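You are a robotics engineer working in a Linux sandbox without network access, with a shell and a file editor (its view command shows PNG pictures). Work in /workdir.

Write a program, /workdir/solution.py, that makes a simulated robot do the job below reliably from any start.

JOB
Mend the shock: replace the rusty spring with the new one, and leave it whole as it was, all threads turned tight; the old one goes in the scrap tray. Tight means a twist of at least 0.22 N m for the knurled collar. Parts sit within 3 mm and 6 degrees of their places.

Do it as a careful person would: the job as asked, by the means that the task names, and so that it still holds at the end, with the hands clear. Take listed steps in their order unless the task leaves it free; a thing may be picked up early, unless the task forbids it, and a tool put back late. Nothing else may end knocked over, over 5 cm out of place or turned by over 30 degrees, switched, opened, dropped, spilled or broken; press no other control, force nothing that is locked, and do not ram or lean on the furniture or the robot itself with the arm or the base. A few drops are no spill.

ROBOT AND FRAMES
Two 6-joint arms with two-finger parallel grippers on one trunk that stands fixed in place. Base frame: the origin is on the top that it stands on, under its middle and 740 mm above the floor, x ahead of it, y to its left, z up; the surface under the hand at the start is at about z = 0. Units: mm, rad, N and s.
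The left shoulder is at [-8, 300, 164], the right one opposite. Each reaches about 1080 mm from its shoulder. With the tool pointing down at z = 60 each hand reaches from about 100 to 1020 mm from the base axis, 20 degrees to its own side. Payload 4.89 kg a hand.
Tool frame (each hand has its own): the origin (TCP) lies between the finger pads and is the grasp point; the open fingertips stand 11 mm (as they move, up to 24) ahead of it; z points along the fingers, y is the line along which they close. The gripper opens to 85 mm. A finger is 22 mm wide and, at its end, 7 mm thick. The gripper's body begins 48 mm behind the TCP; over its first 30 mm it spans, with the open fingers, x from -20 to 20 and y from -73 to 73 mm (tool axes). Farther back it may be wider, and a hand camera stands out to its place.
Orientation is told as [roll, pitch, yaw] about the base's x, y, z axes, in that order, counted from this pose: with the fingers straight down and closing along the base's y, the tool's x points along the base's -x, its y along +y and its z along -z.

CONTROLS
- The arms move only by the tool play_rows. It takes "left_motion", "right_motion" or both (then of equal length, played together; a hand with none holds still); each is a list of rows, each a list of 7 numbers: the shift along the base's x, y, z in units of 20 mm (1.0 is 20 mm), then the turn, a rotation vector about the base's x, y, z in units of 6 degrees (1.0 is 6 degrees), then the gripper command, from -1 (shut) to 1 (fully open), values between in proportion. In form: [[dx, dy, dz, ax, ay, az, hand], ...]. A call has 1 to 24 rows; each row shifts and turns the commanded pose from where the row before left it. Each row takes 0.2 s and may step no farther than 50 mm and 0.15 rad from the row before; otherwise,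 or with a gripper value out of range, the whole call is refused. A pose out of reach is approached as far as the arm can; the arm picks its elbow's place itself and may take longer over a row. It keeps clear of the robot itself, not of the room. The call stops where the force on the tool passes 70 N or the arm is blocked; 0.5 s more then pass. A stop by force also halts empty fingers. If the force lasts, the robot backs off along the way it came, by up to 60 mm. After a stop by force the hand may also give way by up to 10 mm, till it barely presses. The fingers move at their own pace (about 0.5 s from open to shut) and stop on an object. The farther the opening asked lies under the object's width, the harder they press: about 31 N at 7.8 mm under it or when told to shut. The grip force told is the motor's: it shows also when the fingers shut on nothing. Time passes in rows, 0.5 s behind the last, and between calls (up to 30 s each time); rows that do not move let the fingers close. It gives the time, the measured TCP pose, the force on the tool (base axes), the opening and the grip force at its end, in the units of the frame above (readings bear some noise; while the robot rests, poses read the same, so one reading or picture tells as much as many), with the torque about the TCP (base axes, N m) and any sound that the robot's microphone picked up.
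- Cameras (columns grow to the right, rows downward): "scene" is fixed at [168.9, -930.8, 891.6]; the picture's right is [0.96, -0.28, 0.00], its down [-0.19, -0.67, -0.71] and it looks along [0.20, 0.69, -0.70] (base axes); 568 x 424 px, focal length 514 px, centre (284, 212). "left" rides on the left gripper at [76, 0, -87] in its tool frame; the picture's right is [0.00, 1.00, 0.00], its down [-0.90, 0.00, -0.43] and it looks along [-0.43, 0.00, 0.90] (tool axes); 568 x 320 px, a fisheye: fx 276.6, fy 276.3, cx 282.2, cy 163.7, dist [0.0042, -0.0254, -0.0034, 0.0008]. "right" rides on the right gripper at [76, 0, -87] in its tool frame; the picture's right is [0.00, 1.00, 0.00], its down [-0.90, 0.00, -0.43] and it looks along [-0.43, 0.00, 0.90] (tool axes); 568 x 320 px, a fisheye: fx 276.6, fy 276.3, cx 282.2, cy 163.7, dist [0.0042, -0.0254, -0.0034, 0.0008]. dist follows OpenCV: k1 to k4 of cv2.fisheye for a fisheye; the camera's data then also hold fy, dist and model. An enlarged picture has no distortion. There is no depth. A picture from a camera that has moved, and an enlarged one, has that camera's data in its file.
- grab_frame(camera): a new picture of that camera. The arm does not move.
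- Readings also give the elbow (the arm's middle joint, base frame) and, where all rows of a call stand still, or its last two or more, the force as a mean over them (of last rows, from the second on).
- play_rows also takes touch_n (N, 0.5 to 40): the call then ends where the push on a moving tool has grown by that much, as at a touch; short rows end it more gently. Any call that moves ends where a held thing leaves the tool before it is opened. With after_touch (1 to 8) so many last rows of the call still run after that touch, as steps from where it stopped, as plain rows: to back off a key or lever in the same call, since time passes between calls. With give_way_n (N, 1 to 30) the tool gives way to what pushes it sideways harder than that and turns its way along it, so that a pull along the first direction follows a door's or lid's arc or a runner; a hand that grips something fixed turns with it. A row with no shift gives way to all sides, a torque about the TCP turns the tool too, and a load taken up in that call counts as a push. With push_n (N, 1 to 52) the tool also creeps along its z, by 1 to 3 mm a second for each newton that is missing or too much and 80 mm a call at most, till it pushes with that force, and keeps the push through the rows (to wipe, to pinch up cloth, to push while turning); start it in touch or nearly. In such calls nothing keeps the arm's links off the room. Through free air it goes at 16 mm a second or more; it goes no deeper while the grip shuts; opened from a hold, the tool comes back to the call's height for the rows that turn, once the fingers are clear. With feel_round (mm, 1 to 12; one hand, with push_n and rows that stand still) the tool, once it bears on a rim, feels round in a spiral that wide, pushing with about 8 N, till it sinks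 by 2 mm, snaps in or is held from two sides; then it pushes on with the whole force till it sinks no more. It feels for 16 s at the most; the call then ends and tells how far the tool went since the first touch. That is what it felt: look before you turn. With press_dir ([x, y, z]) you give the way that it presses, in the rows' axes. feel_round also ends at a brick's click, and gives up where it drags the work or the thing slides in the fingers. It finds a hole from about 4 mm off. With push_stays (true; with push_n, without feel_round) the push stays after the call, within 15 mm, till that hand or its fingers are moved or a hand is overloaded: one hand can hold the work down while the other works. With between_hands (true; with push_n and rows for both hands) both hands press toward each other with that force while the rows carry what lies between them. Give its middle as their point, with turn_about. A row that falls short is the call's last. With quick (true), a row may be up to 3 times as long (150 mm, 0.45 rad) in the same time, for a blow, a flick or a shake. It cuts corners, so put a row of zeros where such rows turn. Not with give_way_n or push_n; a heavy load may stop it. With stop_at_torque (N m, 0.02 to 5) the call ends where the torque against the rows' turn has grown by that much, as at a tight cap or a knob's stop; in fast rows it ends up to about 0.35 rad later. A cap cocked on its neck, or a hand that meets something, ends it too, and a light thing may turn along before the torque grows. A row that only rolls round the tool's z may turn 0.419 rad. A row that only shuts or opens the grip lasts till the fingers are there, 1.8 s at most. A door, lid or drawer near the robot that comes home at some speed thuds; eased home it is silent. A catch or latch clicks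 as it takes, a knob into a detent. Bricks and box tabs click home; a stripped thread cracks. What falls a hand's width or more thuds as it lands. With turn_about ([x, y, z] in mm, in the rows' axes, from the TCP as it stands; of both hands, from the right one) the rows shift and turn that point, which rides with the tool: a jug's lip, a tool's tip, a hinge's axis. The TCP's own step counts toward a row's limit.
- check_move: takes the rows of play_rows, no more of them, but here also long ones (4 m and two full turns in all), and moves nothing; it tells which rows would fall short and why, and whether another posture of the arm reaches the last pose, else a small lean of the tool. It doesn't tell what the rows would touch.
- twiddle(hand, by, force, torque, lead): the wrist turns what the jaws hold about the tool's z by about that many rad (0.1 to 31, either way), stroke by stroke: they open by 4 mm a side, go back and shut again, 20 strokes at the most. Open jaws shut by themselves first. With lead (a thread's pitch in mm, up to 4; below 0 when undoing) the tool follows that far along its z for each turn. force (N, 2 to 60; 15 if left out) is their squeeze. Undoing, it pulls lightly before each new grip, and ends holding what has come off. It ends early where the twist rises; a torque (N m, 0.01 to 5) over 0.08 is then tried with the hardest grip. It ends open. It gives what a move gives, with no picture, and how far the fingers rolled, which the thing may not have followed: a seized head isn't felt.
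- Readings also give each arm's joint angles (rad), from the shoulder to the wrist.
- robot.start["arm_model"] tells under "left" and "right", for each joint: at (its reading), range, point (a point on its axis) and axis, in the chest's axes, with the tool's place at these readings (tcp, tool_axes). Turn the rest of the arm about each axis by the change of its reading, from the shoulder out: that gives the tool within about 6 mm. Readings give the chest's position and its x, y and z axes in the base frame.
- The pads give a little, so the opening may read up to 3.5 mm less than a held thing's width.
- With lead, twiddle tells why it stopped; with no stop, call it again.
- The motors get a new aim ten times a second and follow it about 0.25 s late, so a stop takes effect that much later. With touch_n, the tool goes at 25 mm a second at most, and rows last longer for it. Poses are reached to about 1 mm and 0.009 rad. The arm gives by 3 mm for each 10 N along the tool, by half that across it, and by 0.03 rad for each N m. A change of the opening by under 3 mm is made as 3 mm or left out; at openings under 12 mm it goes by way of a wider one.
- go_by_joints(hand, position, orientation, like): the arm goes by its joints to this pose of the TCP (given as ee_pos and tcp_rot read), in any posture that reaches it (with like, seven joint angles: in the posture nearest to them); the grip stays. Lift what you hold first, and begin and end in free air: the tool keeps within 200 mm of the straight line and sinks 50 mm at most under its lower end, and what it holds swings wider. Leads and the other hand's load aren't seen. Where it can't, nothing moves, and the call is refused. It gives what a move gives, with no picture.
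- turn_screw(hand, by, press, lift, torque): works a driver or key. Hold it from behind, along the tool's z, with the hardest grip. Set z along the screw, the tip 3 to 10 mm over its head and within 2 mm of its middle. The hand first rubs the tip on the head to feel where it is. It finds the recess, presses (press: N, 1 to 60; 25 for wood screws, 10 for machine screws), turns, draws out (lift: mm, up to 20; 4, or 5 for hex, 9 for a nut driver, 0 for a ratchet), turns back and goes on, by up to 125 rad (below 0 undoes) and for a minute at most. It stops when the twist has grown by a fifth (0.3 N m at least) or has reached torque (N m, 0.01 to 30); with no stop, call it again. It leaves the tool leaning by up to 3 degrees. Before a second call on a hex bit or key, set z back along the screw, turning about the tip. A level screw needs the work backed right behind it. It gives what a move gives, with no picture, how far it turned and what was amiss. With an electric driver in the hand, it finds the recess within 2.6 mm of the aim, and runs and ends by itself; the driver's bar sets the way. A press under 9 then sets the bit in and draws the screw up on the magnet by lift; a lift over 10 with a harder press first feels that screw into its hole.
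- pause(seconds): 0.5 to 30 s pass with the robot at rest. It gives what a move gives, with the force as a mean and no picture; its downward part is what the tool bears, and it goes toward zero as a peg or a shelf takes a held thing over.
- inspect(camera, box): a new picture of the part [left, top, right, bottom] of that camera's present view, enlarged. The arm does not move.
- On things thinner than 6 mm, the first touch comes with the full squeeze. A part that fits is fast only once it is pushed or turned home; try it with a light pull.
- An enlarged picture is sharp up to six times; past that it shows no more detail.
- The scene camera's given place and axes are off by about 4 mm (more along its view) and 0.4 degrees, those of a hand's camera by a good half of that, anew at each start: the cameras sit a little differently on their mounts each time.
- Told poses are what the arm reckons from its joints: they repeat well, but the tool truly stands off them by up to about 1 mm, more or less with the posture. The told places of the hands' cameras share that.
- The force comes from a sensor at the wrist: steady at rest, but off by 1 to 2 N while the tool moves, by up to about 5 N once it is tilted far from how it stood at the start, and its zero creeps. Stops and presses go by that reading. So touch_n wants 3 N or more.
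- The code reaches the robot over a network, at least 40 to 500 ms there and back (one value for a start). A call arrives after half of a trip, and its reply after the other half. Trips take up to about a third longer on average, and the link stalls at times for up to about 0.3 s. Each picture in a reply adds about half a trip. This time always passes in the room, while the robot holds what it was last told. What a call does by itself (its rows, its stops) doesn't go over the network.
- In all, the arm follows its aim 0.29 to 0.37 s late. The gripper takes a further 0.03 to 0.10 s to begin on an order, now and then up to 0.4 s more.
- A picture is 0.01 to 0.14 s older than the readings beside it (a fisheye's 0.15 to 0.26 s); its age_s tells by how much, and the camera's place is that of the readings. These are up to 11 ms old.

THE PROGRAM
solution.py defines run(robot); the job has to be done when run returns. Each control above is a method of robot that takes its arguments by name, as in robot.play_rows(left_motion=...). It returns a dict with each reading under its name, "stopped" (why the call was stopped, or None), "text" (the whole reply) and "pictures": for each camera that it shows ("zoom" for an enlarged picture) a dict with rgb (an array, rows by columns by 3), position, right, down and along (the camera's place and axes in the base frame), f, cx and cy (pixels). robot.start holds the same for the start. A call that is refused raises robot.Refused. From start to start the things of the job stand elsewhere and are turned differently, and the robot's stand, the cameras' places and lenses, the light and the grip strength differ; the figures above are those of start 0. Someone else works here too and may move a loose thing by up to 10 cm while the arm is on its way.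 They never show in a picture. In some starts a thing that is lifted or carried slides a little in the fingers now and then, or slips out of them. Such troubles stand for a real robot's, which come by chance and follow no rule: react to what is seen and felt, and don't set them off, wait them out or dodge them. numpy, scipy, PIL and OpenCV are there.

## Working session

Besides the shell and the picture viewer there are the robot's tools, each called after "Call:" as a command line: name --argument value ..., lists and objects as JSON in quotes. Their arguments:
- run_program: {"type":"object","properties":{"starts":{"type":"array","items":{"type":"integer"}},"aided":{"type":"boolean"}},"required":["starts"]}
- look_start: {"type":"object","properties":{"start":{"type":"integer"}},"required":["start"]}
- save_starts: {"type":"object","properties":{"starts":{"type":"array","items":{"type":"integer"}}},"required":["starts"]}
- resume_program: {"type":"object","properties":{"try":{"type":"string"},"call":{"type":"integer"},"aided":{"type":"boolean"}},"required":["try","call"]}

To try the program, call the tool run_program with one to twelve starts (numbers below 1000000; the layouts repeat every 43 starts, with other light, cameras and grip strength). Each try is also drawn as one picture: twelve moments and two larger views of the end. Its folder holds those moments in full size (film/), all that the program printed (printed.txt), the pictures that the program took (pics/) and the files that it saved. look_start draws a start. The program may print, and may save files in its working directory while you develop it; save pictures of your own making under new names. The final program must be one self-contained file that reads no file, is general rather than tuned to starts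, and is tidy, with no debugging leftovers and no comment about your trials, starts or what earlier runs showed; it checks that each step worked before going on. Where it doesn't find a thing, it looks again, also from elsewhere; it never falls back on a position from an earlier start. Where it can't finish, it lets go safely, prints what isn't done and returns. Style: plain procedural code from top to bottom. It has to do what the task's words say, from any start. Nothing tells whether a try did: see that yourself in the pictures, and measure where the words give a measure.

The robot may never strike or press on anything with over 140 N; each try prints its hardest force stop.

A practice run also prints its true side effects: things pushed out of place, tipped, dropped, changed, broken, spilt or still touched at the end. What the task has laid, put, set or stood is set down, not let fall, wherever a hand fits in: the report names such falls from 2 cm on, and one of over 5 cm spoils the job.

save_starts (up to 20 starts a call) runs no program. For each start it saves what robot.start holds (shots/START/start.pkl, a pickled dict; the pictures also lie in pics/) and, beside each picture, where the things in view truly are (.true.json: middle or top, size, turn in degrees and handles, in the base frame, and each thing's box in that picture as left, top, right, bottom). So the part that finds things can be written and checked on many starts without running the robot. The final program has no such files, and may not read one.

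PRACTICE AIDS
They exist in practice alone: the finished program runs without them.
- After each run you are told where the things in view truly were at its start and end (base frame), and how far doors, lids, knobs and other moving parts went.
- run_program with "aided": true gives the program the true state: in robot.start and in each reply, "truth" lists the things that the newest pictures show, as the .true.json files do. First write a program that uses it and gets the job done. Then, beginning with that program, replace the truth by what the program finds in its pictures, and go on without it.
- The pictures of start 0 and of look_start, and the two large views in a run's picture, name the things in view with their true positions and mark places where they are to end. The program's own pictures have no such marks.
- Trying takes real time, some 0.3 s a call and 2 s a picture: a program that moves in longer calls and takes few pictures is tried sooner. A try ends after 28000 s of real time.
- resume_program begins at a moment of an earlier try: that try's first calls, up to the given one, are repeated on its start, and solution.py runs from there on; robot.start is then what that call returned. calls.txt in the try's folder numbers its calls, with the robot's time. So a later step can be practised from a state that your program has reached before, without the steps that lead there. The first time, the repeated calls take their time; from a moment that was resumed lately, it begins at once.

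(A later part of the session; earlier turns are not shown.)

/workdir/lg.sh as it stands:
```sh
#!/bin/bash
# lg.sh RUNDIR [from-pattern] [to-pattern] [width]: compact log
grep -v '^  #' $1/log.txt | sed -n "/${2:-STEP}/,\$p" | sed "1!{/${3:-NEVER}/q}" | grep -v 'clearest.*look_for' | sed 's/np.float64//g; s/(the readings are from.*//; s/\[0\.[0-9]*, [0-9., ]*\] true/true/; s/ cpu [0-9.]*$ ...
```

```bash
cd /workdir && sed -n 420,600p src/d_steps.py
```

```text
def check_seat(name):
    """The part was felt to reach its place; see that it has stayed there."""
    state['lies'][name] = look_on_shock(name) or seat(name)
    if not seated(name):
        raise Trouble(f'the {name} is not on its seat')


def fit_loose_part(name):
    if seated(name):
        return
    pick_up(name)
    yaw = spring_yaw(state['in hand'][1]) if name == 'new spring' else state['shock yaw']
    roll = np.clip(wrist_roll(MAIN, state['shock'], facing(yaw)), -2.9, 2.9)
    if not slide_on(name, middle_yaw(MAIN, state['shock']) + roll, PARTS[name]['on_shock']):
        raise Trouble(f'the {name} met no seat')
    release(MAIN)
    check_seat(name)


def screw_stroke(angle, sink, rate):
    """Turn the collar down its thread. Gives the angle turned, and whether the twist rose."""
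    before = wrist_roll(MAIN, *state['aim'][MAIN])
    stopped = spin(MAIN, -angle, -sink, rate, stop_at_torque=0.2)
    return before - wrist_roll(MAIN, *state['aim'][MAIN]), stopped


def screw_on_collar(name):
    home = PARTS[name]['on_shock']
    pick_up(name)
    if not slide_on(name, middle_yaw(MAIN, state['shock']) + 2.7, home + THREAD_ANGLE * THREAD_LEAD):
        make_safe()
        turn_over(name)
        raise Trouble('the collar met no thread, so it has been turned over')
    leave(MAIN)
    go(MAIN, aim(MAIN) - 1.2 * Z)
    turned, _ = screw_stroke(5.4, 5.4 * THREAD_LEAD, 0.3)
    if comes_away():
        note_hold(MAIN, name, *held_pose(MAIN))
        raise Trouble('the collar did not catch the thread')
    for _ in range(11):
        left = max(THREAD_ANGLE - turned, 0)
        wind_back(home + left * THREAD_LEAD + 0.3, 2.7)
        grip(MAIN, name)
        angle = min(5.4, left - 1.5) if left > 3.5 else 5.4
        more, stopped = screw_stroke(angle, min(angle, left) * THREAD_LEAD, 0.4 if left > 3.5 else 0.1)
        turned += more
        if stopped and turned > THREAD_ANGLE - 5:
            break
    else:
        raise Trouble('the collar does not run down to the washer')
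    for torque in (TIGHT_TORQUE, TIGHT_TORQUE, 0.8 * TIGHT_TORQUE):
        wind_back(home + 0.3, 1.0)
        reply = command('twiddle', hand=MAIN, by=2.0, force=30, torque=torque, lead=1.5)
        state['aim'][MAIN], state['opening'][MAIN] = (tcp(MAIN), tool_axes(MAIN)), jaw_gap(MAIN)
        if 'rose to the torque asked' in reply['text']:
            go(MAIN, at_height(state['shock'], LOW), facing(yaw_of(tool_axes(MAIN))), step=20)
            check_seat(name)
            return
    raise Trouble('the collar does not come tight')


def push_bush_in(name):
    if seated(name):
        return
    pick_up(name)
    home, out = seat(name)[0], bush_way(name)
    yaw = bearing(out * np.sign(state['in hand'][1][0, 2]))
    bring(name, home + 14 * out + 45 * Z, yaw, 0.25, (-8, 5))
    place, turn = carrying_pose(home, yaw)
    if (turn @ state['in hand'][1][:, 2]) @ out > -0.95 or not 1.5 < (place + 17 * turn[:, 2] - home) @ out < 14:
        raise Trouble(f'the {name} has shifted too far in the fingers')
    go(MAIN, place + 14 * out + 45 * Z, turn)
    go(MAIN, place + 14 * out, step=15)
    for aside, up in ((0, -0.7), (0, -2.1), (0, 0.7), (1.5, -0.7), (-1.5, -0.7), (0, -3.4), (0, 2.1)):
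        target = place + aside * np.cross(Z, out) + up * Z
        settle(MAIN, target + 9 * out, turn)
        go(MAIN, target - 4 * out, step=1.0, touch_n=11)
        if (tcp(MAIN) - target) @ out < 2.8:
            go(MAIN, aim(MAIN) - 3.5 * out, step=1.0)
            go(MAIN, aim(MAIN) + out * max((tcp(MAIN) - aim(MAIN)) @ out, 0))
            release(MAIN)
            check_seat(name)
            return
        go(MAIN, target + 9 * out, step=3)
    raise Trouble(f'the {name} does not go into the eye')


def squeeze_bushes_home(_):
    """Pinch both bushes end to end; their width together tells whether they are home."""
    for name in BUSHES:
        push_bush_in(name)
    place = state['shock'] + 14 * Z
    turn = min((facing(state['shock yaw'] + a) for a in (0, np.pi)), key=lambda t: abs(wrist_roll(MAIN, place, t)))
    reach_down(take_turn(MAIN), place, turn, 64, 22)
    jaws(MAIN, 0)
    if jaw_gap(MAIN) > BUSHES_WIDTH + 0.4:
        for side in (1, -1, 0):
            go(MAIN, place + 3 * side * bush_way(BUSHES[0]), step=1.5)
    width = jaw_gap(MAIN)
    jaws(MAIN, 64)
    popped = 'pop' in state['reply']['text']
    go(MAIN, at_height(place, LOW), step=20)
    if popped or abs(width - BUSHES_WIDTH) > 0.7:
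        for name in BUSHES:
            forget(name)
        raise Trouble(f'the bushes are not home: they measure {width:.1f} mm end to end')


def clear_hands(_):
    stand_by(take_turn(MAIN), 300)


# ---------------------------------------------------------------- the job

STEPS = [
    ('make room for the left arm', make_room, None),
    ('find the shock and the scrap tray', find_shock_and_tray, None),
    ('find the new spring', find, 'new spring'),
    ('pull out the first bush', remove, 'first bush'),
    ('pull out the second bush', remove, 'second bush'),
    ('take off the collar', remove, 'collar'),
    ('lift off the washer', remove, 'washer'),
    ('see how the rusty spring is turned', note_wire_end, 'rusty spring'),
    ('put the rusty spring in the scrap tray', scrap, 'rusty spring'),
    ('fit the new spring', fit_loose_part, 'new spring'),
    ('fit the washer', fit_loose_part, 'washer'),
    ('screw the collar tight', screw_on_collar, 'collar'),
    ('push in the first bush', push_bush_in, 'first bush'),
    ('push in the second bush', push_bush_in, 'second bush'),
    ('squeeze the bushes home', squeeze_bushes_home, None),
    ('see that the rusty spring is still in the tray', check_tray, 'rusty spring'),
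]


def begin(robot):
    start = robot.start
    chest, chest_axes = np.array(start['chest position']), np.array(start['chest axes'])
    state.update({'robot': robot, 'reply': start, 'aim': {}, 'opening': {}, 'held': {}, 'foot': {}, 'mount': {},
                  'lens': {}, 'lies': dict.fromkeys(PARTS), 'last seen': {}, 'at work': set(SIDE), 'wire end': 0.0,
                  'surveys': 0, 'sweeps': 0, 'fallen': set(), 'failed': [], 'chosen': (MAIN, np.zeros(3), DOWN),
                  'open': np.full(BENCH.shape[:2], 500.0)})
    for hand in SIDE:
        state['aim'][hand] = (tcp(hand), tool_axes(hand))
        state['opening'][hand], state['held'][hand], state['mount'][hand] = 85, None, np.zeros(3)
        state['foot'][hand] = chest + np.array(start['arm_model'][hand]['point'][0]) @ chest_axes
        pic, turn = picture(hand, start['pictures'][hand]), tool_axes(hand)
        state['lens'][hand] = dict(pic, eye=(pic['eye'] - tcp(hand)) @ turn, axes=pic['axes'] @ turn)


def attempt(title, step, name):
    """Do a step. After a failure the hands let go safely, the part is looked for anew and the step begins again."""
    for _ in range(8):
        try:
            step(name)
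            return True
        except Trouble as trouble:
            print(f'Trying to {title}: {trouble}.')
            state['failed'].append(state['chosen'])
            if name:
                forget(name)
            make_safe()
    return False


def run(robot):
    begin(robot)
    for number, (title, step, name) in enumerate(STEPS):
        if not attempt(title, step, name):
            print('Not done: ' + '; '.join(entry[0] for entry in STEPS[number:]) + '.')
            break
    else:
        print('The shock is mended and the rusty spring is in the scrap tray.')
    attempt('take the hands clear', clear_hands, None)
```

```bash
cd /workdir && sed -n 1,560p src/c_find.py | cut -c1-140 | head -330
```

```text
# ---------------------------------------------------------------- the bench as a whole

CELL = 4.0
BENCH = np.stack(np.meshgrid(np.arange(40, 860, CELL), np.arange(-620, 660, CELL), [0.0], indexing='ij'), -1)[:, :, 0]


def bench_cell(place):
    cell = np.round((place[..., :2] - BENCH[0, 0, :2]) / CELL).astype(int)
    return cell[..., 0].clip(0, BENCH.shape[0] - 1), cell[..., 1].clip(0, BENCH.shape[1] - 1)


def colour_map(views, colour, heights):
    """For each view and bench cell, how much of the column above the cell shows this colour."""
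    return np.array([np.mean([sample(colour_mask(pic, colour), project(pic, BENCH + z * Z)) for z in heights], axis=0)
                     for pic in views], np.float32)


def disc(radius):
    return cv2.getStructuringElement(cv2.MORPH_ELLIPSE, (2 * int(radius / CELL) + 1,) * 2)


def disc_mean(maps, radius):
    return np.array([cv2.filter2D(m, -1, disc(radius) / disc(radius).sum()) for m in maps])


def distance_to_edge(mask):
    return cv2.distanceTransform(mask.astype(np.uint8), cv2.DIST_L2, 5).clip(0, 500) * CELL


def agreed(maps):
    """What at least two of the views bear out."""
    return np.sqrt(np.maximum(np.sort(maps, axis=0)[-2:].prod(axis=0), 0))


def bare_bench(pic):
    """For each bench cell, how far around it this view shows nothing but plain grey."""
    hsv = balanced(pic)
    shade = np.log(cv2.GaussianBlur(hsv[..., 2], (0, 0), 0.8) + 0.1)
    slope = np.hypot(cv2.Sobel(shade, cv2.CV_32F, 1, 0), cv2.Sobel(shade, cv2.CV_32F, 0, 1)) / 8
    plain = (slope < 0.045) & (hsv[..., 1] < 0.2) & (hsv[..., 2] > 0.35)
    plain = sample(cv2.erode(plain.astype(np.float32), np.ones((2, 2))), project(pic, BENCH)) > 0.5
    return distance_to_edge(np.pad(plain, 1))[1:-1, 1:-1]


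def survey():
    """Take pictures of the bench from several places, other ones each time."""
    hand = take_turn(MAIN)
    stations = [[(330, 380), (330, 110), (300, -60), (330, -200)], [(440, 300), (240, 120), (440, -20), (240, -240)],
                [(330, 480), (440, 150), (220, 0), (400, -150)]][state['surveys'] % 3]
    state['surveys'] += 1
    state['views'] = []
    for x, y in stations:
        travel(hand, np.array([x, y, 450.0]), facing(0, 0.3))
        state['views'].append(wide_view(hand))


def map_bench():
    """Note where the bench is bare, and how far it is to anything unknown that may be tall."""
    bare = np.sort([bare_bench(pic) for pic in state['views']], axis=0)[-2]
    _, labels, sizes, _ = cv2.connectedComponentsWithStats((bare > 8).astype(np.uint8))
    state['bare'] = bare * (labels == 1 + sizes[1:, cv2.CC_STAT_AREA].argmax())
    unknown = distance_to_edge(state['bare'] < 16) > 16
    known = [(state['shock'], 110), (state['tray'][0], 135), (state['last seen']['new spring'], 90)]
    for middle, radius in known + [(foot, 260) for foot in state['foot'].values()]:
        unknown &= apart(BENCH, middle) > radius
    state['open'] = distance_to_edge(cv2.morphologyEx(unknown.astype(np.uint8), cv2.MORPH_OPEN, disc(45)) == 0)


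def shock_guesses():
    views = state['views']
    plate = agreed(disc_mean(colour_map(views, 'blue', [6]), 50))
    collar = agreed(disc_mean(colour_map(views, 'blue', [168]), 26))
    spring = agreed(disc_mean(colour_map(views, 'rust', [65, 85, 105, 125]), 18))
    return peaks(np.cbrt(plate * collar * spring), BENCH, 0.1, 3)


def colour_guesses(name):
    part, score = PARTS[name], np.zeros(BENCH.shape[:2])
    for heights in [[10, 30, 50, 70, 88], [12, 24, 36]] if part['shape'] == 'spring' else [[8]]:
        maps = colour_map(state['views'], part['colour'], heights)
        score = np.maximum(score, agreed(disc_mean(maps, 26)) - 0.7 * agreed(disc_mean(maps, 70)))
    return peaks(score, BENCH, 0.08, 4)


def tray_in(views):
    """The middle of the scrap tray and points along its rim, from the view that shows the rim best."""
    trays = []
    for yellow in colour_map(views, 'yellow', [30]):
        blobs = cv2.morphologyEx((yellow > 0.5).astype(np.uint8), cv2.MORPH_CLOSE, np.ones((3, 3)))
        for contour in cv2.findContours(blobs, cv2.RETR_EXTERNAL, cv2.CHAIN_APPROX_SIMPLE)[0]:
            box = cv2.minAreaRect(contour)
            corners = BENCH[0, 0] + CELL * np.c_[cv2.boxPoints(box)[:, ::-1], np.zeros(4)]
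            trays.append((np.abs(np.sort(box[1]) * CELL - [128, 158]).max(), corners.mean(0), border(corners, 32)))
    trays = [tray for tray in trays if tray[0] < 24]
    return min(trays, key=lambda tray: tray[0])[1:] if trays else None


# ---------------------------------------------------------------- choosing poses that leave room

def on_shock(place):
    return bool(place[2] > 75 and apart(place, state['shock']) < 32)


def border(corners, count):
    return np.linspace(corners, np.roll(corners, -1, axis=0), count, endpoint=False, axis=1).reshape(-1, 3)


def plate(scale=1.0):
    """The corners of the plate that the shock stands on."""
    return state['shock'] + scale * PLATE_CORNERS @ rotation(state['shock yaw'] * Z).T


def depth_in(rim, place):
    return cv2.pointPolygonTest(rim[:, :2].astype(np.float32), (float(place[0]), float(place[1])), True)


def floors(place, margin):
    """The heights of the surfaces that lie within this margin of the place, the one right under it first."""
    depths = {PLATE_TOP: depth_in(plate(), place), TRAY_FLOOR: depth_in(state['tray'][1], place)}
    depths[0.0] = -max(depths.values())
    return sorted((height for height in depths if depths[height] >= -margin), key=depths.get, reverse=True)


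def obstacles(but):
    """What is known to stand on the bench, as groups of upright cylinders: middles, radius, height."""
    things = [([state['shock']], 27.5, 207), (state['tray'][1], 6, 36), (border(plate(0.92), 14), 4.5, PLATE_TOP),
              (plate(0.8), 7, 13)]
    for name, pose in state['lies'].items():
        if name != but and pose is not None and not on_shock(pose[0]):
            (middle, turn), shape = pose, PARTS[name]['shape']
            length, radius = {'bush': (4, 11), 'spring': (47, 26)}.get(shape, (5, 26))
            top = middle[2] + (length + 2 if upright(turn) else radius)
            things.append(([middle + t * length * turn[:, 2] for t in (-1, 0, 1)], radius, top))
    return things


def arm_balls(hand, place, turn):
    """Balls (x, y, z, radius) that enclose the arm, from the shoulder out; None if the pose is out of reach."""
    shoulder, forward = state['foot'][hand], level(middle_yaw(hand, place, turn))
    inward = SIDE[hand] * np.cross(forward, Z)
    wrist = place - WRIST_TO_TCP * turn[:, 2]
    bend = wrist - WRIST_BEND * unit(SIDE[hand] * np.cross(inward, turn[:, 2]))
    end = bend - WRIST_OFFSET * inward
    span = np.linalg.norm(end - shoulder)
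    by_trunk = apart(np.linspace(place, wrist, 4), np.zeros(2)).min() < 125
    if not 200 < span < UPPER_ARM + FOREARM - 14 or apart(wrist, shoulder) < 190 or by_trunk:
        return None
    lift = (np.arctan2(end[2] - shoulder[2], (end - shoulder) @ forward)
            + np.arccos((UPPER_ARM ** 2 + span ** 2 - FOREARM ** 2) / (2 * UPPER_ARM * span)))
    elbow, aside = shoulder + UPPER_ARM * (np.cos(lift) * forward + np.sin(lift) * Z), 138 * inward
    links = [(shoulder, shoulder + aside, 86), (shoulder + aside, elbow + aside, 62), (elbow, end, 55),
             (end, bend, 70), (bend, wrist, 55), (wrist, place - 170 * turn[:, 2], 45)]
    return np.vstack([np.c_[np.linspace(a, b, 6), np.full(6, radius)] for a, b, radius in links])


def fingertip_reach(opening):
    return np.interp(opening, [19, 50, 65, 85], [24.4, 21.0, 17.7, 11.0])


def hand_points(opening):
    """Points on the outside of the hand, in the tool's axes; the first four are the fingertips' corners."""
    half, tip = opening / 2, fingertip_reach(opening)
    sections = (11, 5, tip), (11, 12, -5), (14, 30, -30), (11, 1, -5), (14, 10, -30)
    fingers = [(x * width, y * (half + out), z) for width, out, z in sections for x in (-1, 1) for y in (-1, 1)]
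    bars = [(-20, 73, -50), (20, 73, -50), (-42, 20, -100), (-25, 45, -100), (25, 45, -100), (-45, 15, -150),
            (55, 15, -65), (80, 25, -62), (102, 22, -75), (102, 22, -112)]
    return np.array(fingers + [(x, y, z) for x, width, z in bars for y in np.linspace(-width, width, 2 + width // 7)])


def crowding(hand, name, place, turn, opening, target=None):
    """How hemmed in the arm is in this pose: 0 in the clear, 25 at a touch.

    It is infinite out of reach, or where the hand would meet the shock or have the tray's rim between its fingers.
    """
    arm, points = arm_balls(hand, place, turn), place + hand_points(opening) @ turn.T
    tips = (points[:2] + points[2:4]) / 2
    if (arm is None or arm_balls(hand, at_height(place, max(place[2], HIGH)), turn) is None
            or abs(wrist_roll(hand, place, turn)) > 2.85 or points[4:, 2].min() < 5
            or (points[:4, 2].min() < 38 and np.prod([depth_in(state['tray'][1], tip) for tip in tips]) < 0)):
        return np.inf
    balls = np.r_[np.c_[points, np.zeros(len(points))], arm]
    foot = next(foot for other, foot in state['foot'].items() if other != hand)
    folded_arm = [([foot], 85, 250), ([foot + 98 * np.array([-1, SIDE[hand], 0])], 75, 700)]
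    sides = [(apart(balls[:, None], np.array(middles)).min(1) - radius, top)
             for middles, radius, top in obstacles(name) + folded_arm] + [(state['open'][bench_cell(balls)], 270)]
    gaps = []
    for beside, top in sides:
        above = balls[:, 2] - top
        gaps.append((np.where((beside > 0) & (above > 0), np.hypot(beside, above), np.maximum(beside, above))
                     - balls[:, 3]).min())
    if gaps[0] < 1.5:
        return np.inf
    gaps = np.array(gaps + [(np.linalg.norm(points[:, None] - arm[:12, :3], axis=-1) - arm[:12, 3]).min()])
    weights = np.r_[1, 0.5, 0.2, 0.2, np.ones(len(gaps) - 4)]
    cost = weights @ np.maximum(25 - gaps, 0) ** 2 / 25 + 10 * np.maximum(-gaps, 0).sum()
    if target is not None:
        sight = np.linspace(place + turn @ state['lens'][hand]['eye'], target, 20)
        cost += 60 * np.any((apart(sight, state['shock']) < 45) & (sight[:, 2] < 215) & (sight[:, 2] > 50))
    return cost


def clearest(hands, name, options, opening, target=None):
    """Of the options (place, turn, cost), the one that suits a hand best. One that failed before counts less."""
    def cost(choice):
        hand, place, turn, extra = choice
        under = place + np.array([[100, 0, 0], [0, 65, 0], [0, -65, 0]]) @ turn.T
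        failed = sum(h == hand and np.linalg.norm(p - place) < 30 and np.trace(t.T @ turn) > 2.8
                     for h, p, t in state['failed'])
        return (crowding(hand, name, place, turn, opening, target) + extra + 25 * (hand != MAIN) + 60 * failed
                + 2 * abs(wrist_roll(hand, place, turn)) - np.minimum(state['bare'][bench_cell(under)], 25).sum() / 10)
    choices = [(hand, *option) for hand in hands for option in options]
    costs = [cost(choice) for choice in choices]
    if not choices or min(costs) > 900:
        raise Trouble(f'there is no room to work with the {name}')
    state['chosen'] = choices[int(np.argmin(costs))][:3]
    return state['chosen']


def free_spots(name):
    """Bare spots of the bench near the shock, from which the left hand can take the part again, with their costs."""
    room = np.min([state['open'] - 40, state['bare'] + 12, apart(BENCH, state['tray'][0]) - 60,
                   apart(BENCH, state['shock']) - 70], axis=0)
    for middles, radius, top in obstacles(name):
        room = np.minimum(room, apart(BENCH[:, :, None], np.array(middles)).min(-1) - radius - 45 * (top > 60))
    reach = apart(BENCH, state['foot'][MAIN])
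    merit = (np.minimum(room, 78) - 0.08 * apart(BENCH, state['shock']) - np.maximum(190 - BENCH[..., 0], 0)
             - np.maximum(reach - 660, 0) - np.maximum(310 - reach, 0)
             - np.maximum(310 - apart(BENCH, state['foot']['right']), 0))
    spots = []
    for spot in peaks(np.where(room > 42, merit, -50), BENCH, -50, 10, 50):
        place = spot + (PARTS[name]['on_bench'] + PARTS[name]['ahead']) * Z
        retake = min(crowding(MAIN, name, place, facing(yaw), PARTS[name]['opening']) for yaw in all_round(6))
        spots.append((spot, merit.max() - merit[bench_cell(spot)] + min(4 * retake, 80)))
    return spots


# ---------------------------------------------------------------- finding the shock, the tray and the parts

def fit_shock(pic, guess, yaws, reach):
    poses = [(guess, rotation(yaw * Z)) for yaw in yaws]
    return best_fit(refine(pic, 'shock', place, turn, [X, Y, Z], [Z])
                    for place, turn in search(pic, 'shock', poses, lattice(X, Y, reach, 2.0), 2.0)[:3])


def measure_shock(guess):
    """Look at the shock's top from four sides. That gives its place and the camera's mounting error."""
    hand = take_turn(MAIN)
    travel(hand, at_height(guess, 300), facing(middle_yaw(hand, guess)))
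    guess = at_height(guess, EYE_HEIGHT)
    place, turn, share = fit_shock(close_view(hand, guess - 15 * Z, 62), guess, all_round()[:12], 28)
    if share < 0.5:
        return False
    place, yaw = at_height(place, EYE_HEIGHT), bearing(turn[:, 0])
    equations = [np.c_[np.zeros((3, 3)), 0.1 * np.eye(3)], [[0, 0, 2, 0, 0, 0]]]
    places, turns = [np.zeros(3), [2 * EYE_HEIGHT]], []
    for angle in np.array([-0.75, -0.25, 0.25, 0.75]) * np.pi:
        travel(hand, at_height(place, LOW), facing(middle_yaw(hand, place) + angle))
        pic = close_view(hand, place - 15 * Z, 40)
        seen, turn, share = fit_shock(pic, place, [yaw], 8)
        if share > 0.55:
            equations.append(np.c_[np.eye(3), -pic['axes'].T])
            places.append(seen)
            turns.append(wrap(bearing(turn[:, 0]) - yaw))
    if len(turns) < 3:
        return False
    solved = np.linalg.lstsq(np.vstack(equations), np.concatenate(places), rcond=None)[0]
    state['shock'], state['mount'][hand] = solved[:3], state['mount'][hand] + solved[3:]
    state['shock yaw'] = wrap(2 * (yaw + np.median(turns))) / 2
    return True


def bush_way(name):
    """The direction from the eye out along this bush."""
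    return PARTS[name]['side'] * level(state['shock yaw'] + np.pi / 2)


def seat(name):
    """The pose of the part when it is in its place on the shock."""
    if name in BUSHES:
        return state['shock'] + BUSH_OFFSET * bush_way(name), on_side(-bush_way(name))
    return at_height(state['shock'], PARTS[name]['on_shock']), np.eye(3)


def find_tray():
    """Look at the tray from above, following it if it has been moved."""
    hand = take_turn(MAIN)
    for _ in range(4):
        travel(hand, at_height(state['tray'][0], HIGH), facing(middle_yaw(hand, state['tray'][0])))
        tray = tray_in([wide_view(hand)])
        if tray is None:
            survey()
            tray = tray_in(state['views']) or state['tray']
        elif apart(tray[0], state['tray'][0]) < 25:
            state['tray'] = tray
            return tray[0]
        state['tray'] = tray
    raise Trouble('the scrap tray was not found')


def stances(name, under):
    """The ways in which the part may rest on this point of a surface, in groups, the likeliest first."""
    part = PARTS[name]
    lying = [on_side(level(yaw)) for yaw in all_round()]
    if part['shape'] == 'bush':
        return [[(under + part['on_bench'] * Z, turn) for turn in lying],
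                [(under + 7.5 * Z, np.eye(3)), (under + 13.2 * Z, DOWN)]]
    phases = [rotation(phase * Z) for phase in all_round(12 if part['shape'] == 'spring' else 1)]
    others = [(under + part['width'] / 2 * Z, turn @ phase) for turn in lying[:12] for phase in phases[::2]]
    if part['shape'] != 'spring':
        others += [(under + (part['on_bench'] * np.cos(tilt) + 25 * np.sin(tilt)) * Z, rotation(tilt * level(yaw)))
                   for tilt, count in ((0.3, 6), (0.7, 10), (1.15, 14)) for yaw in all_round(count)]
    return [[(under + part['on_bench'] * Z, phase) for phase in phases], others]


def fit_leaning(pic, name, guess, slope):
    """Fit a spring at any tilt, as when it leans on something: first its hull to its patch of colour, then its wire."""
    mask = cv2.morphologyEx(colour_mask(pic, PARTS[name]['colour']).astype(np.uint8), cv2.MORPH_OPEN, np.ones((7, 7)))
    count, labels, sizes, _ = cv2.connectedComponentsWithStats(cv2.morphologyEx(mask, cv2.MORPH_CLOSE, np.ones((9, 9))))
    if count < 2:
        return guess, np.eye(3), 0.0
    pixels = np.argwhere(labels == 1 + sizes[1:, cv2.CC_STAT_AREA].argmax())[:, ::-1]
    ways = np.array([level(a)[:2] for a in all_round(36)])
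    outermost = pixels[(pixels @ ways.T).argmax(0)]
    ways, outermost = ways[in_frame(pic, outermost)], outermost[in_frame(pic, outermost)]
    hull = np.array([radius * level(a) + side * z * Z for a in all_round(36) for side in (-1, 1)
                     for radius, z in ((23.3, SPRING_LENGTH / 2), (24.1, SPRING_LENGTH / 2 - 5))])

    def attitude(p):
```

```bash
cd /workdir && sed -n 330,560p src/c_find.py
```

```text
    def attitude(p):
        return on_side(level(p[3] / 40)) @ rotation(-p[4] / 40 * Y)

    def miss(p):
        return np.r_[(project(pic, p[:3] + hull @ attitude(p).T) @ ways.T).max(0) - (outermost * ways).sum(1),
                     (p[:3] - guess) / 30]

    found = min((least_squares(miss, [*guess, 40 * yaw, 40 * slope], loss='soft_l1', f_scale=2, max_nfev=25)
                 for yaw in all_round(6)), key=lambda fit: fit.cost).x
    if np.linalg.norm(found[:3] - guess) > 110:
        return guess, np.eye(3), 0.0
    return best_fit(refine(pic, 'spring', found[:3], attitude(found) @ rotation(phase * Z), [X, Y, Z], [X, Y, Z])
                    for phase in all_round(12))


def looks_like(pic, name, place, turn):
    """Whether the part's surface in this pose has the part's colour, or none if it is grey."""
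    part = PARTS[name]
    around = np.array([level(a) for a in all_round()])
    if part['shape'] == 'spring':
        surface = coil(np.arange(0, COIL_TURNS, 0.05))
    elif part['shape'] == 'bush':
        surface = 6 * around
    else:
        surface = 21 * around + 4 * np.sign((pic['eye'] - place) @ turn[:, 2]) * Z
    uv = project(pic, place + surface @ turn.T)
    uv = uv[in_frame(pic, uv)]
    if len(uv) < 10:
        return False
    if part['colour']:
        return sample(colour_mask(pic, part['colour']), uv).mean() > 0.45
    return np.median(sample(balanced(pic), uv)[:, 1]) < 0.33


def is_smooth(pic, place, turn):
    """Whether the picture shows no sharp edges within a bush's outline, as print or a drawing would."""
    uv = outline(pic, 'bush', place, turn)[1]
    inner = (uv[::7, None] + uv[::5]).reshape(-1, 2) / 2
    margin = max(1.3 * pic['f'][0] / np.linalg.norm(place - pic['eye']), 3)
    inner = inner[apart(inner[:, None], uv).min(1) > margin]
    if len(inner) < 10:
        return True
    gx, gy = (sample(slope, inner) for slope in pic['slopes'])
    return np.percentile(np.sqrt((gx ** 2 + gy ** 2).mean(-1)), 90) < 14


def fit_resting(pic, name, guess, reach):
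    """The best pose of the part on the bench that the picture shows, with the share of its outline found."""
    shape, best = PARTS[name]['shape'], (guess, np.eye(3), 0.0)
    step, count = {'bush': (1.25, 12), 'spring': (2.5, 4)}.get(shape, (2.0, 4))
    if shape == 'spring':
        best = fit_leaning(pic, name, at_height(guess, 40), 0.5)
    heights = floors(guess, 0 if shape == 'spring' else reach)
    for groups in zip(*[stances(name, at_height(guess, height)) for height in heights]):
        if best[2] > (0.65 if shape == 'spring' else 0.78):
            break
        for poses in groups:
            for place, turn in search(pic, shape, poses, lattice(X, Y, reach, step), step)[:count]:
                spins = ([] if upright(turn) else [Z]) + ([turn[:, 2]] if shape == 'spring' else [])
                fit = refine(pic, shape, place, turn, [X, Y], spins)
                if fit[2] < 0.8:
                    raised = refine(pic, shape, fit[0], fit[1], [X, Y, Z], [X, Y, Z], 4.0)
                    if raised[2] > fit[2] + 0.1 and -4 < raised[0][2] - place[2] < 20:
                        fit = raised
                floating = shape == 'bush' and not -3 < fit[0][2] - floors(fit[0], 0)[0] - 9.3 < 7
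                if (fit[2] > best[2] and not floating and looks_like(pic, name, *fit[:2])
                        and (shape != 'bush' or is_smooth(pic, *fit[:2]))):
                    best = fit
    if shape == 'spring' and best[2] > 0.4 and abs(best[1][2, 2]) > 0.998:
        best = fit_wire_end(pic, best[0])
    return best


def edgewise(name, pose, eye):
    """Whether the part is a ring that shows this eye only its edge, which any straight strip resembles."""
    return name in RINGS and abs(unit(pose[0] - eye) @ pose[1][:, 2]) < 0.45


def look_for(name, guess, reach, expected=True):
    """Hover over the guess and measure the part's pose; None if it is not there.

    One good picture will do where the part is expected; otherwise two from different sides have to agree.
    """
    spring, yaws, fits, fit = PARTS[name]['shape'] == 'spring', [], [], (at_height(guess, 0), np.eye(3))
    for look in range(5):
        target, height = at_height(guess, 45 if spring else 10), 165 if spring else 125
        options = [(place, turn, rise / 8 + 40 * abs(pitch) + 40 * sum(abs(wrap(yaw - y)) < 1.0 for y in yaws)
                    + 90 * edgewise(name, fit, place + turn @ state['lens'][MAIN]['eye']))
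                   for yaw in all_round(12) for pitch in (0, 0.5, -0.5) for turn in [facing(yaw, pitch)]
                   for rise in (0, 115) for place in [target - (height + rise - target[2]) * turn[:, 2]]]
        hand, place, turn = clearest(SIDE, name, options, 85 + reach, target)
        take_turn(hand)
        state['opening'][hand] = 85
        travel(hand, place, turn)
        pic = close_view(hand, target, reach + (50 if spring else 28))
        fit = fit_resting(pic, name, guess, reach)
        if fit[2] < 0.42 or (look and edgewise(name, fit, pic['eye'])):
            break
        if apart(fit[0], guess) < 12 and not edgewise(name, fit, pic['eye']):
            if expected and fit[2] > (0.68 if spring else 0.76) and (spring or right_way_up(name, fit[1])):
                return fit[:2]
            for other, yaw in zip(fits, yaws):
                if (np.linalg.norm(other[0] - fit[0]) < 4.5 and abs(other[1][:, 2] @ fit[1][:, 2]) > 0.98
                        and abs(wrap(yaw - yaw_of(turn))) > 0.9 and other[2] + fit[2] > (1.0 if spring else 1.2)):
                    return best_fit([other, fit])[:2]
            fits.append(fit)
            yaws.append(yaw_of(turn))
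        guess, reach = fit[0], 10
    if fits and best_fit(fits)[2] > (0.5 if spring else 0.7 if expected else 0.85):
        return best_fit(fits)[:2]
    return None


def fit_on_shock(pic, name):
    """The best pose of the part on the shock: in line with its seat or, for a ring, cocked on the shoulder."""
    shape, (middle, attitude) = PARTS[name]['shape'], seat(name)
    poses = [(middle, rotation(phase * Z) @ attitude) for phase in all_round(12 if shape == 'spring' else 1)]
    offsets = np.arange(-2, 8)[:, None] * bush_way(name) if name in BUSHES else np.arange(-2, 36)[:, None] * Z
    fits = [refine(pic, shape, *pose, [X, Y, Z], []) for pose in search(pic, shape, poses, offsets, 1.5)[:3]]
    if shape == 'spring':
        return fit_wire_end(pic, best_fit(fits)[0])
    if name in RINGS and best_fit(fits)[2] < 0.62:
        poses = [(at_height(middle, z), rotation(tilt * level(yaw))) for z in (160, 167, 174, 181, 188)
                 for tilt, count in ((0.2, 6), (0.42, 10), (0.65, 12)) for yaw in all_round(count)]
        fits += [refine(pic, shape, *pose, [X, Y, Z], [X, Y])
                 for pose in search(pic, shape, poses, lattice(X, Y, 8, 2.0), 2.0)[:6]]
    return best_fit(fits)


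def look_on_shock(name):
    """The pose of the part if it is on the shock, in its place or a little way out of it; else None."""
    hand, middle = take_turn(MAIN), seat(name)[0]
    yaw = bearing(-bush_way(name)) if name in BUSHES else state['shock yaw']
    for extra in (0.0, 0.6):
        state['opening'][hand] = 85
        roll = np.clip(wrist_roll(hand, middle, facing(yaw + extra)), -2.8, 2.8)
        travel(hand, at_height(middle, LOW), facing(middle_yaw(hand, middle) + roll))
        pic = close_view(hand, at_height(middle, max(middle[2], 155)), 28 if name in BUSHES else 52)
        pic['shock'] = state['shock'], rotation(state['shock yaw'] * Z)
        place, turn, share = fit_on_shock(pic, name)
        if share > 0.5 and looks_like(pic, name, place, turn):
            return place, turn
    return None


def look_for_perched(name):
    """The pose of a spring that has caught on the shock's top, seen from well above it; else None."""
    hand = take_turn(MAIN)
    for roll in (0.0, 1.5):
        state['opening'][hand] = 85
        travel(hand, at_height(state['shock'], HIGH), facing(middle_yaw(hand, state['shock']) + roll))
        pic = close_view(hand, state['shock'], 80)
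        pic['shock'] = state['shock'], rotation(state['shock yaw'] * Z)
        place, turn, share = fit_leaning(pic, name, state['shock'], 1.3)
        if share > 0.5:
            return (place, turn) if on_shock(place) and place[2] > 130 else None
    return None


def patch_guesses(pic, name, patch):
    """The fits of the part to this picture of the bench, the best first."""
    shape, places, scores = PARTS[name]['shape'], [], []
    for middle in patch + 62 * np.array([X + Y, X - Y, Y - X, -X - Y]):
        offsets = lattice(X, Y, 90, 2.0)
        places.append(middle + offsets)
        usual, unusual = (edge_scores(pic, shape, poses, offsets, 2.0).max(0) for poses in stances(name, middle))
        scores.append(np.maximum(usual, 0.9 * unusual))
    places, scores = np.vstack(places), np.concatenate(scores)
    scores *= np.where(state['open'][bench_cell(places)] > 0, 1.0, 0.6) * (apart(places, np.zeros(2)) > 100)
    if shape == 'bush':
        scores *= sample(balanced(pic), project(pic, places + 12 * Z), 1.0)[:, 1] < 0.33
    for other, pose in state['lies'].items():
        if other != name and pose is not None and not on_shock(pose[0]):
            scores[apart(places, pose[0]) < 16] = 0
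    fits = [fit_resting(pic, name, place, 7) for place in peaks(scores, places, 0.2, 10, 20)]
    return [fit for fit in sorted(fits, key=lambda fit: -fit[2]) if fit[2] > 0.5]


def sweep_guesses(name):
    """Go over the bench patch by patch, the nearest first, and yield places that look like the part.

    Weak likenesses, and those that lie in what the bench held from the start, come last.
    """
    start, doubtful = at_height(state['last seen'][name], 0), []
    patches = [p for p in start + lattice(X, Y, 850, 170.0) if 30 < p[0] < 720 and abs(p[1]) < 620]
    yaw = (0.0, np.pi / 2, -np.pi / 2)[state['sweeps'] % 3]
    state['sweeps'] += 1
    for patch in sorted(patches, key=lambda p: apart(p, start)):
        hand = take_turn(MAIN)
        out = at_height(np.maximum(patch, [220, -600, 0]) - state['foot'][hand], 0)
        over = state['foot'][hand] + unit(out) * np.clip(np.linalg.norm(out), 300, 760)
        state['opening'][hand] = 85
        travel(hand, at_height(over, HIGH), facing(yaw))
        for place, turn, share in patch_guesses(close_view(hand, patch, 145), name, patch):
            if state['open'][bench_cell(place)] > 0 and share > (0.5 if right_way_up(name, turn) else 0.7):
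                yield place
            else:
                doubtful.append((share + 0.2 * right_way_up(name, turn), place))
    yield from (place for _, place in sorted(doubtful, key=lambda guess: -guess[0])[:6])


def sightings(name):
    """Look for the part where it was last seen, then on the shock, then all over the bench."""
    part, last = PARTS[name], state['last seen'][name]
    if last[2] < 75:
        yield look_for(name, last, 22)
    elif apart(last, state['shock']) < 60:
        yield (look_for_perched(name) if part['shape'] == 'spring' else None) or look_on_shock(name)
    for _ in range(2 if part['colour'] else 0):
        survey()
        for guess in sorted(colour_guesses(name), key=lambda guess: apart(guess, last) > 130):
            yield look_for(name, guess, 35, expected=part['shape'] == 'spring')
    if part['shape'] != 'spring':
        for guess in sweep_guesses(name):
            yield look_for(name, guess, 12, expected=False)


def find(name):
    """Measure where the part is now."""
    forget(name)
    for pose in sightings(name):
        if pose is not None:
            state['lies'][name] = pose
            return pose
    raise Trouble(f'the {name} was not found')


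def where(name):
    return state['lies'][name] or find(name)
```

```bash
cd /workdir && ls runs/040_start7 | head; ./lg.sh runs/040_start7 'push in the first bush' | cut -c1-200 | head -80
```

```text
calls.txt
film
film.png
log.txt
maps.pkl
pics
printed.txt
solution.py
view_0014.pkl
view_0017.pkl
STEP push in the b1 call 307 t 619.1
* fit b1 [406.6,136,11.5] ax [0,0,1] ph 0 0.86 true [([407,137,11],30,180),([206,-84,10],-150,90)]
* fit b1 [407.2,137.5,7.5] ax [0,0,1] ph 0 0.86 true [([407,137,11],30,180),([206,-84,10],-150,90)]
* tray_in [432,230,0] true [([430,230,18],-90,0)]
* clearest b1 left [407.2,151.5,25.5] yaw 90 pitch 0.96 crowd 127 from take_from_bench
PRINT Trying to push in the b1: the left hand met something on its way down.
* fit b1 [406.8,136.3,11.5] ax [0,0,1] ph 0 0.84 true [([407,137,11],30,180),([206,-84,10],-150,90)]
* fit b1 [407.6,137.6,7.5] ax [0,0,1] ph 0 0.86 true [([407,137,11],30,180),([206,-84,10],-150,90)]
* fit b1 [407.3,137.5,7.5] ax [0,0,1] ph 0 0.85 true [([407,137,11],30,180),([206,-84,10],-150,90)]
* fit b1 [407.6,137.7,7.5] ax [0,0,1] ph 0 0.86 true [([407,137,11],30,180),([206,-84,10],-150,90)]
* tray_in [432,230,0] true [([430,230,18],-90,0)]
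* clearest b1 left [414.6,149.8,25.5] yaw 59 pitch 0.96 crowd 172 from take_from_bench
PRINT Trying to push in the b1: the left hand met something on its way down.
* fit b1 [407.5,137.6,7.5] ax [0,0,1] ph 0 0.85 true [([407,137,11],30,180),([206,-84,10],-150,90)]
* fit b1 [407.3,137.6,7.5] ax [0,0,1] ph 0 0.87 true [([407,137,11],30,180),([206,-84,10],-150,90)]
* fit b1 [407.8,137.6,7.5] ax [0,0,1] ph 0 0.85 true [([407,137,11],30,180),([206,-84,10],-150,90)]
* fit b1 [407.6,137.4,7.5] ax [0,0,1] ph 0 0.86 true [([407,137,11],30,180),([206,-84,10],-150,90)]
* tray_in [432,230,0] true [([430,230,18],-90,0)]
* clearest b1 left [407.6,151.4,25.5] yaw 90 pitch 0.96 crowd 129 from take_from_bench
PRINT Trying to push in the b1: the left hand met something on its way down.
* fit b1 [407.2,136.2,11.5] ax [0,0,1] ph 0 0.86 true [([407,137,11],30,180),([206,-84,10],-150,90)]
* fit b1 [407.6,137.5,7.5] ax [0,0,1] ph 0 0.87 true [([407,137,11],30,180),([206,-84,10],-150,90)]
* fit b1 [407.6,137.3,7.5] ax [0,0,1] ph 0 0.86 true [([407,137,11],30,180),([206,-84,10],-150,90)]
* fit b1 [407.6,137.5,7.5] ax [0,0,1] ph 0 0.87 true [([407,137,11],30,180),([206,-84,10],-150,90)]
* tray_in [432,230,0] true [([430,230,18],-90,0)]
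* clearest b1 left [414.6,149.6,25.5] yaw 59 pitch 0.96 crowd 173 from take_from_bench
PRINT Trying to push in the b1: the left hand met something on its way down.
* fit b1 [407.6,137.6,7.5] ax [0,0,1] ph 0 0.86 true [([407,137,11],30,180),([206,-84,10],-150,90)]
* fit b1 [407.6,137.5,7.5] ax [0,0,1] ph 0 0.84 true [([407,137,11],30,180),([206,-84,10],-150,90)]
* fit b1 [407.5,137.5,7.5] ax [0,0,1] ph 0 0.86 true [([407,137,11],30,180),([206,-84,10],-150,90)]
* fit b1 [407.5,137.5,7.5] ax [0,0,1] ph 0 0.84 true [([407,137,11],30,180),([206,-84,10],-150,90)]
* tray_in [432,230,0] true [([430,230,18],-90,0)]
* clearest b1 left [407.5,151.5,25.5] yaw 90 pitch 0.96 crowd 127 from take_from_bench
PRINT Trying to push in the b1: the left hand met something on its way down.
* fit b1 [407.6,137.7,7.5] ax [0,0,1] ph 0 0.85 true [([407,137,11],30,180),([206,-84,10],-150,90)]
* fit b1 [407.5,137.3,7.5] ax [0,0,1] ph 0 0.79 true [([407,137,11],30,180),([206,-84,10],-150,90)]
* fit b1 [407.6,137.9,7.5] ax [0,0,1] ph 0 0.83 true [([407,137,11],30,180),([206,-84,10],-150,90)]
* fit b1 [407.6,137.6,7.5] ax [0,0,1] ph 0 0.81 true [([407,137,11],30,180),([206,-84,10],-150,90)]
* tray_in [432,226,0] true [([431,228,18],-90,0)]
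* clearest b1 left [414.6,150,25.5] yaw 59 pitch 0.96 crowd 169 from take_from_bench
PRINT Trying to push in the b1: the left hand met something on its way down.
* fit b1 [407.5,137.6,7.5] ax [0,0,1] ph 0 0.84 true [([407,137,11],30,180),([206,-84,10],-150,90)]
* fit b1 [407.4,137.7,7.5] ax [0,0,1] ph 0 0.78 true [([407,137,11],30,180),([206,-84,10],-150,90)]
* fit b1 [407.1,136.2,11.5] ax [0,0,1] ph 0 0.84 true [([407,137,11],30,180),([206,-84,10],-150,90)]
* fit b1 [407.5,137.6,7.5] ax [0,0,1] ph 0 0.81 true [([407,137,11],30,180),([206,-84,10],-150,90)]
* tray_in [432,226,0] true [([431,228,18],-90,0)]
* clearest b1 left [407.1,150.2,29.5] yaw 90 pitch 0.96 crowd 140 from take_from_bench
PRINT Trying to push in the b1: the left hand met something on its way down.
* fit b1 [406.9,136.5,11.5] ax [0,0,1] ph 0 0.84 true [([407,137,11],30,180),([206,-84,10],-150,90)]
* fit b1 [407.7,137.5,7.5] ax [0,0,1] ph 0 0.80 true [([407,137,11],30,180),([206,-84,10],-150,90)]
* fit b1 [407.4,137.3,7.5] ax [0,0,1] ph 0 0.85 true [([407,137,11],30,180),([206,-84,10],-150,90)]
* fit b1 [407.7,137.5,7.5] ax [0,0,1] ph 0 0.81 true [([407,137,11],30,180),([206,-84,10],-150,90)]
* tray_in [432,228,0] true [([431,228,18],-90,0)]
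* clearest b1 left [414.4,149.5,25.5] yaw 59 pitch 0.96 crowd 183 from take_from_bench
PRINT Trying to push in the b1: the left hand met something on its way down.
PRINT Not done: push in the b1; push in the b2; squeeze the bushes home; see that the rusty spring is still in the tray.
STEP take the hands clear call 512 t 1066.6
```

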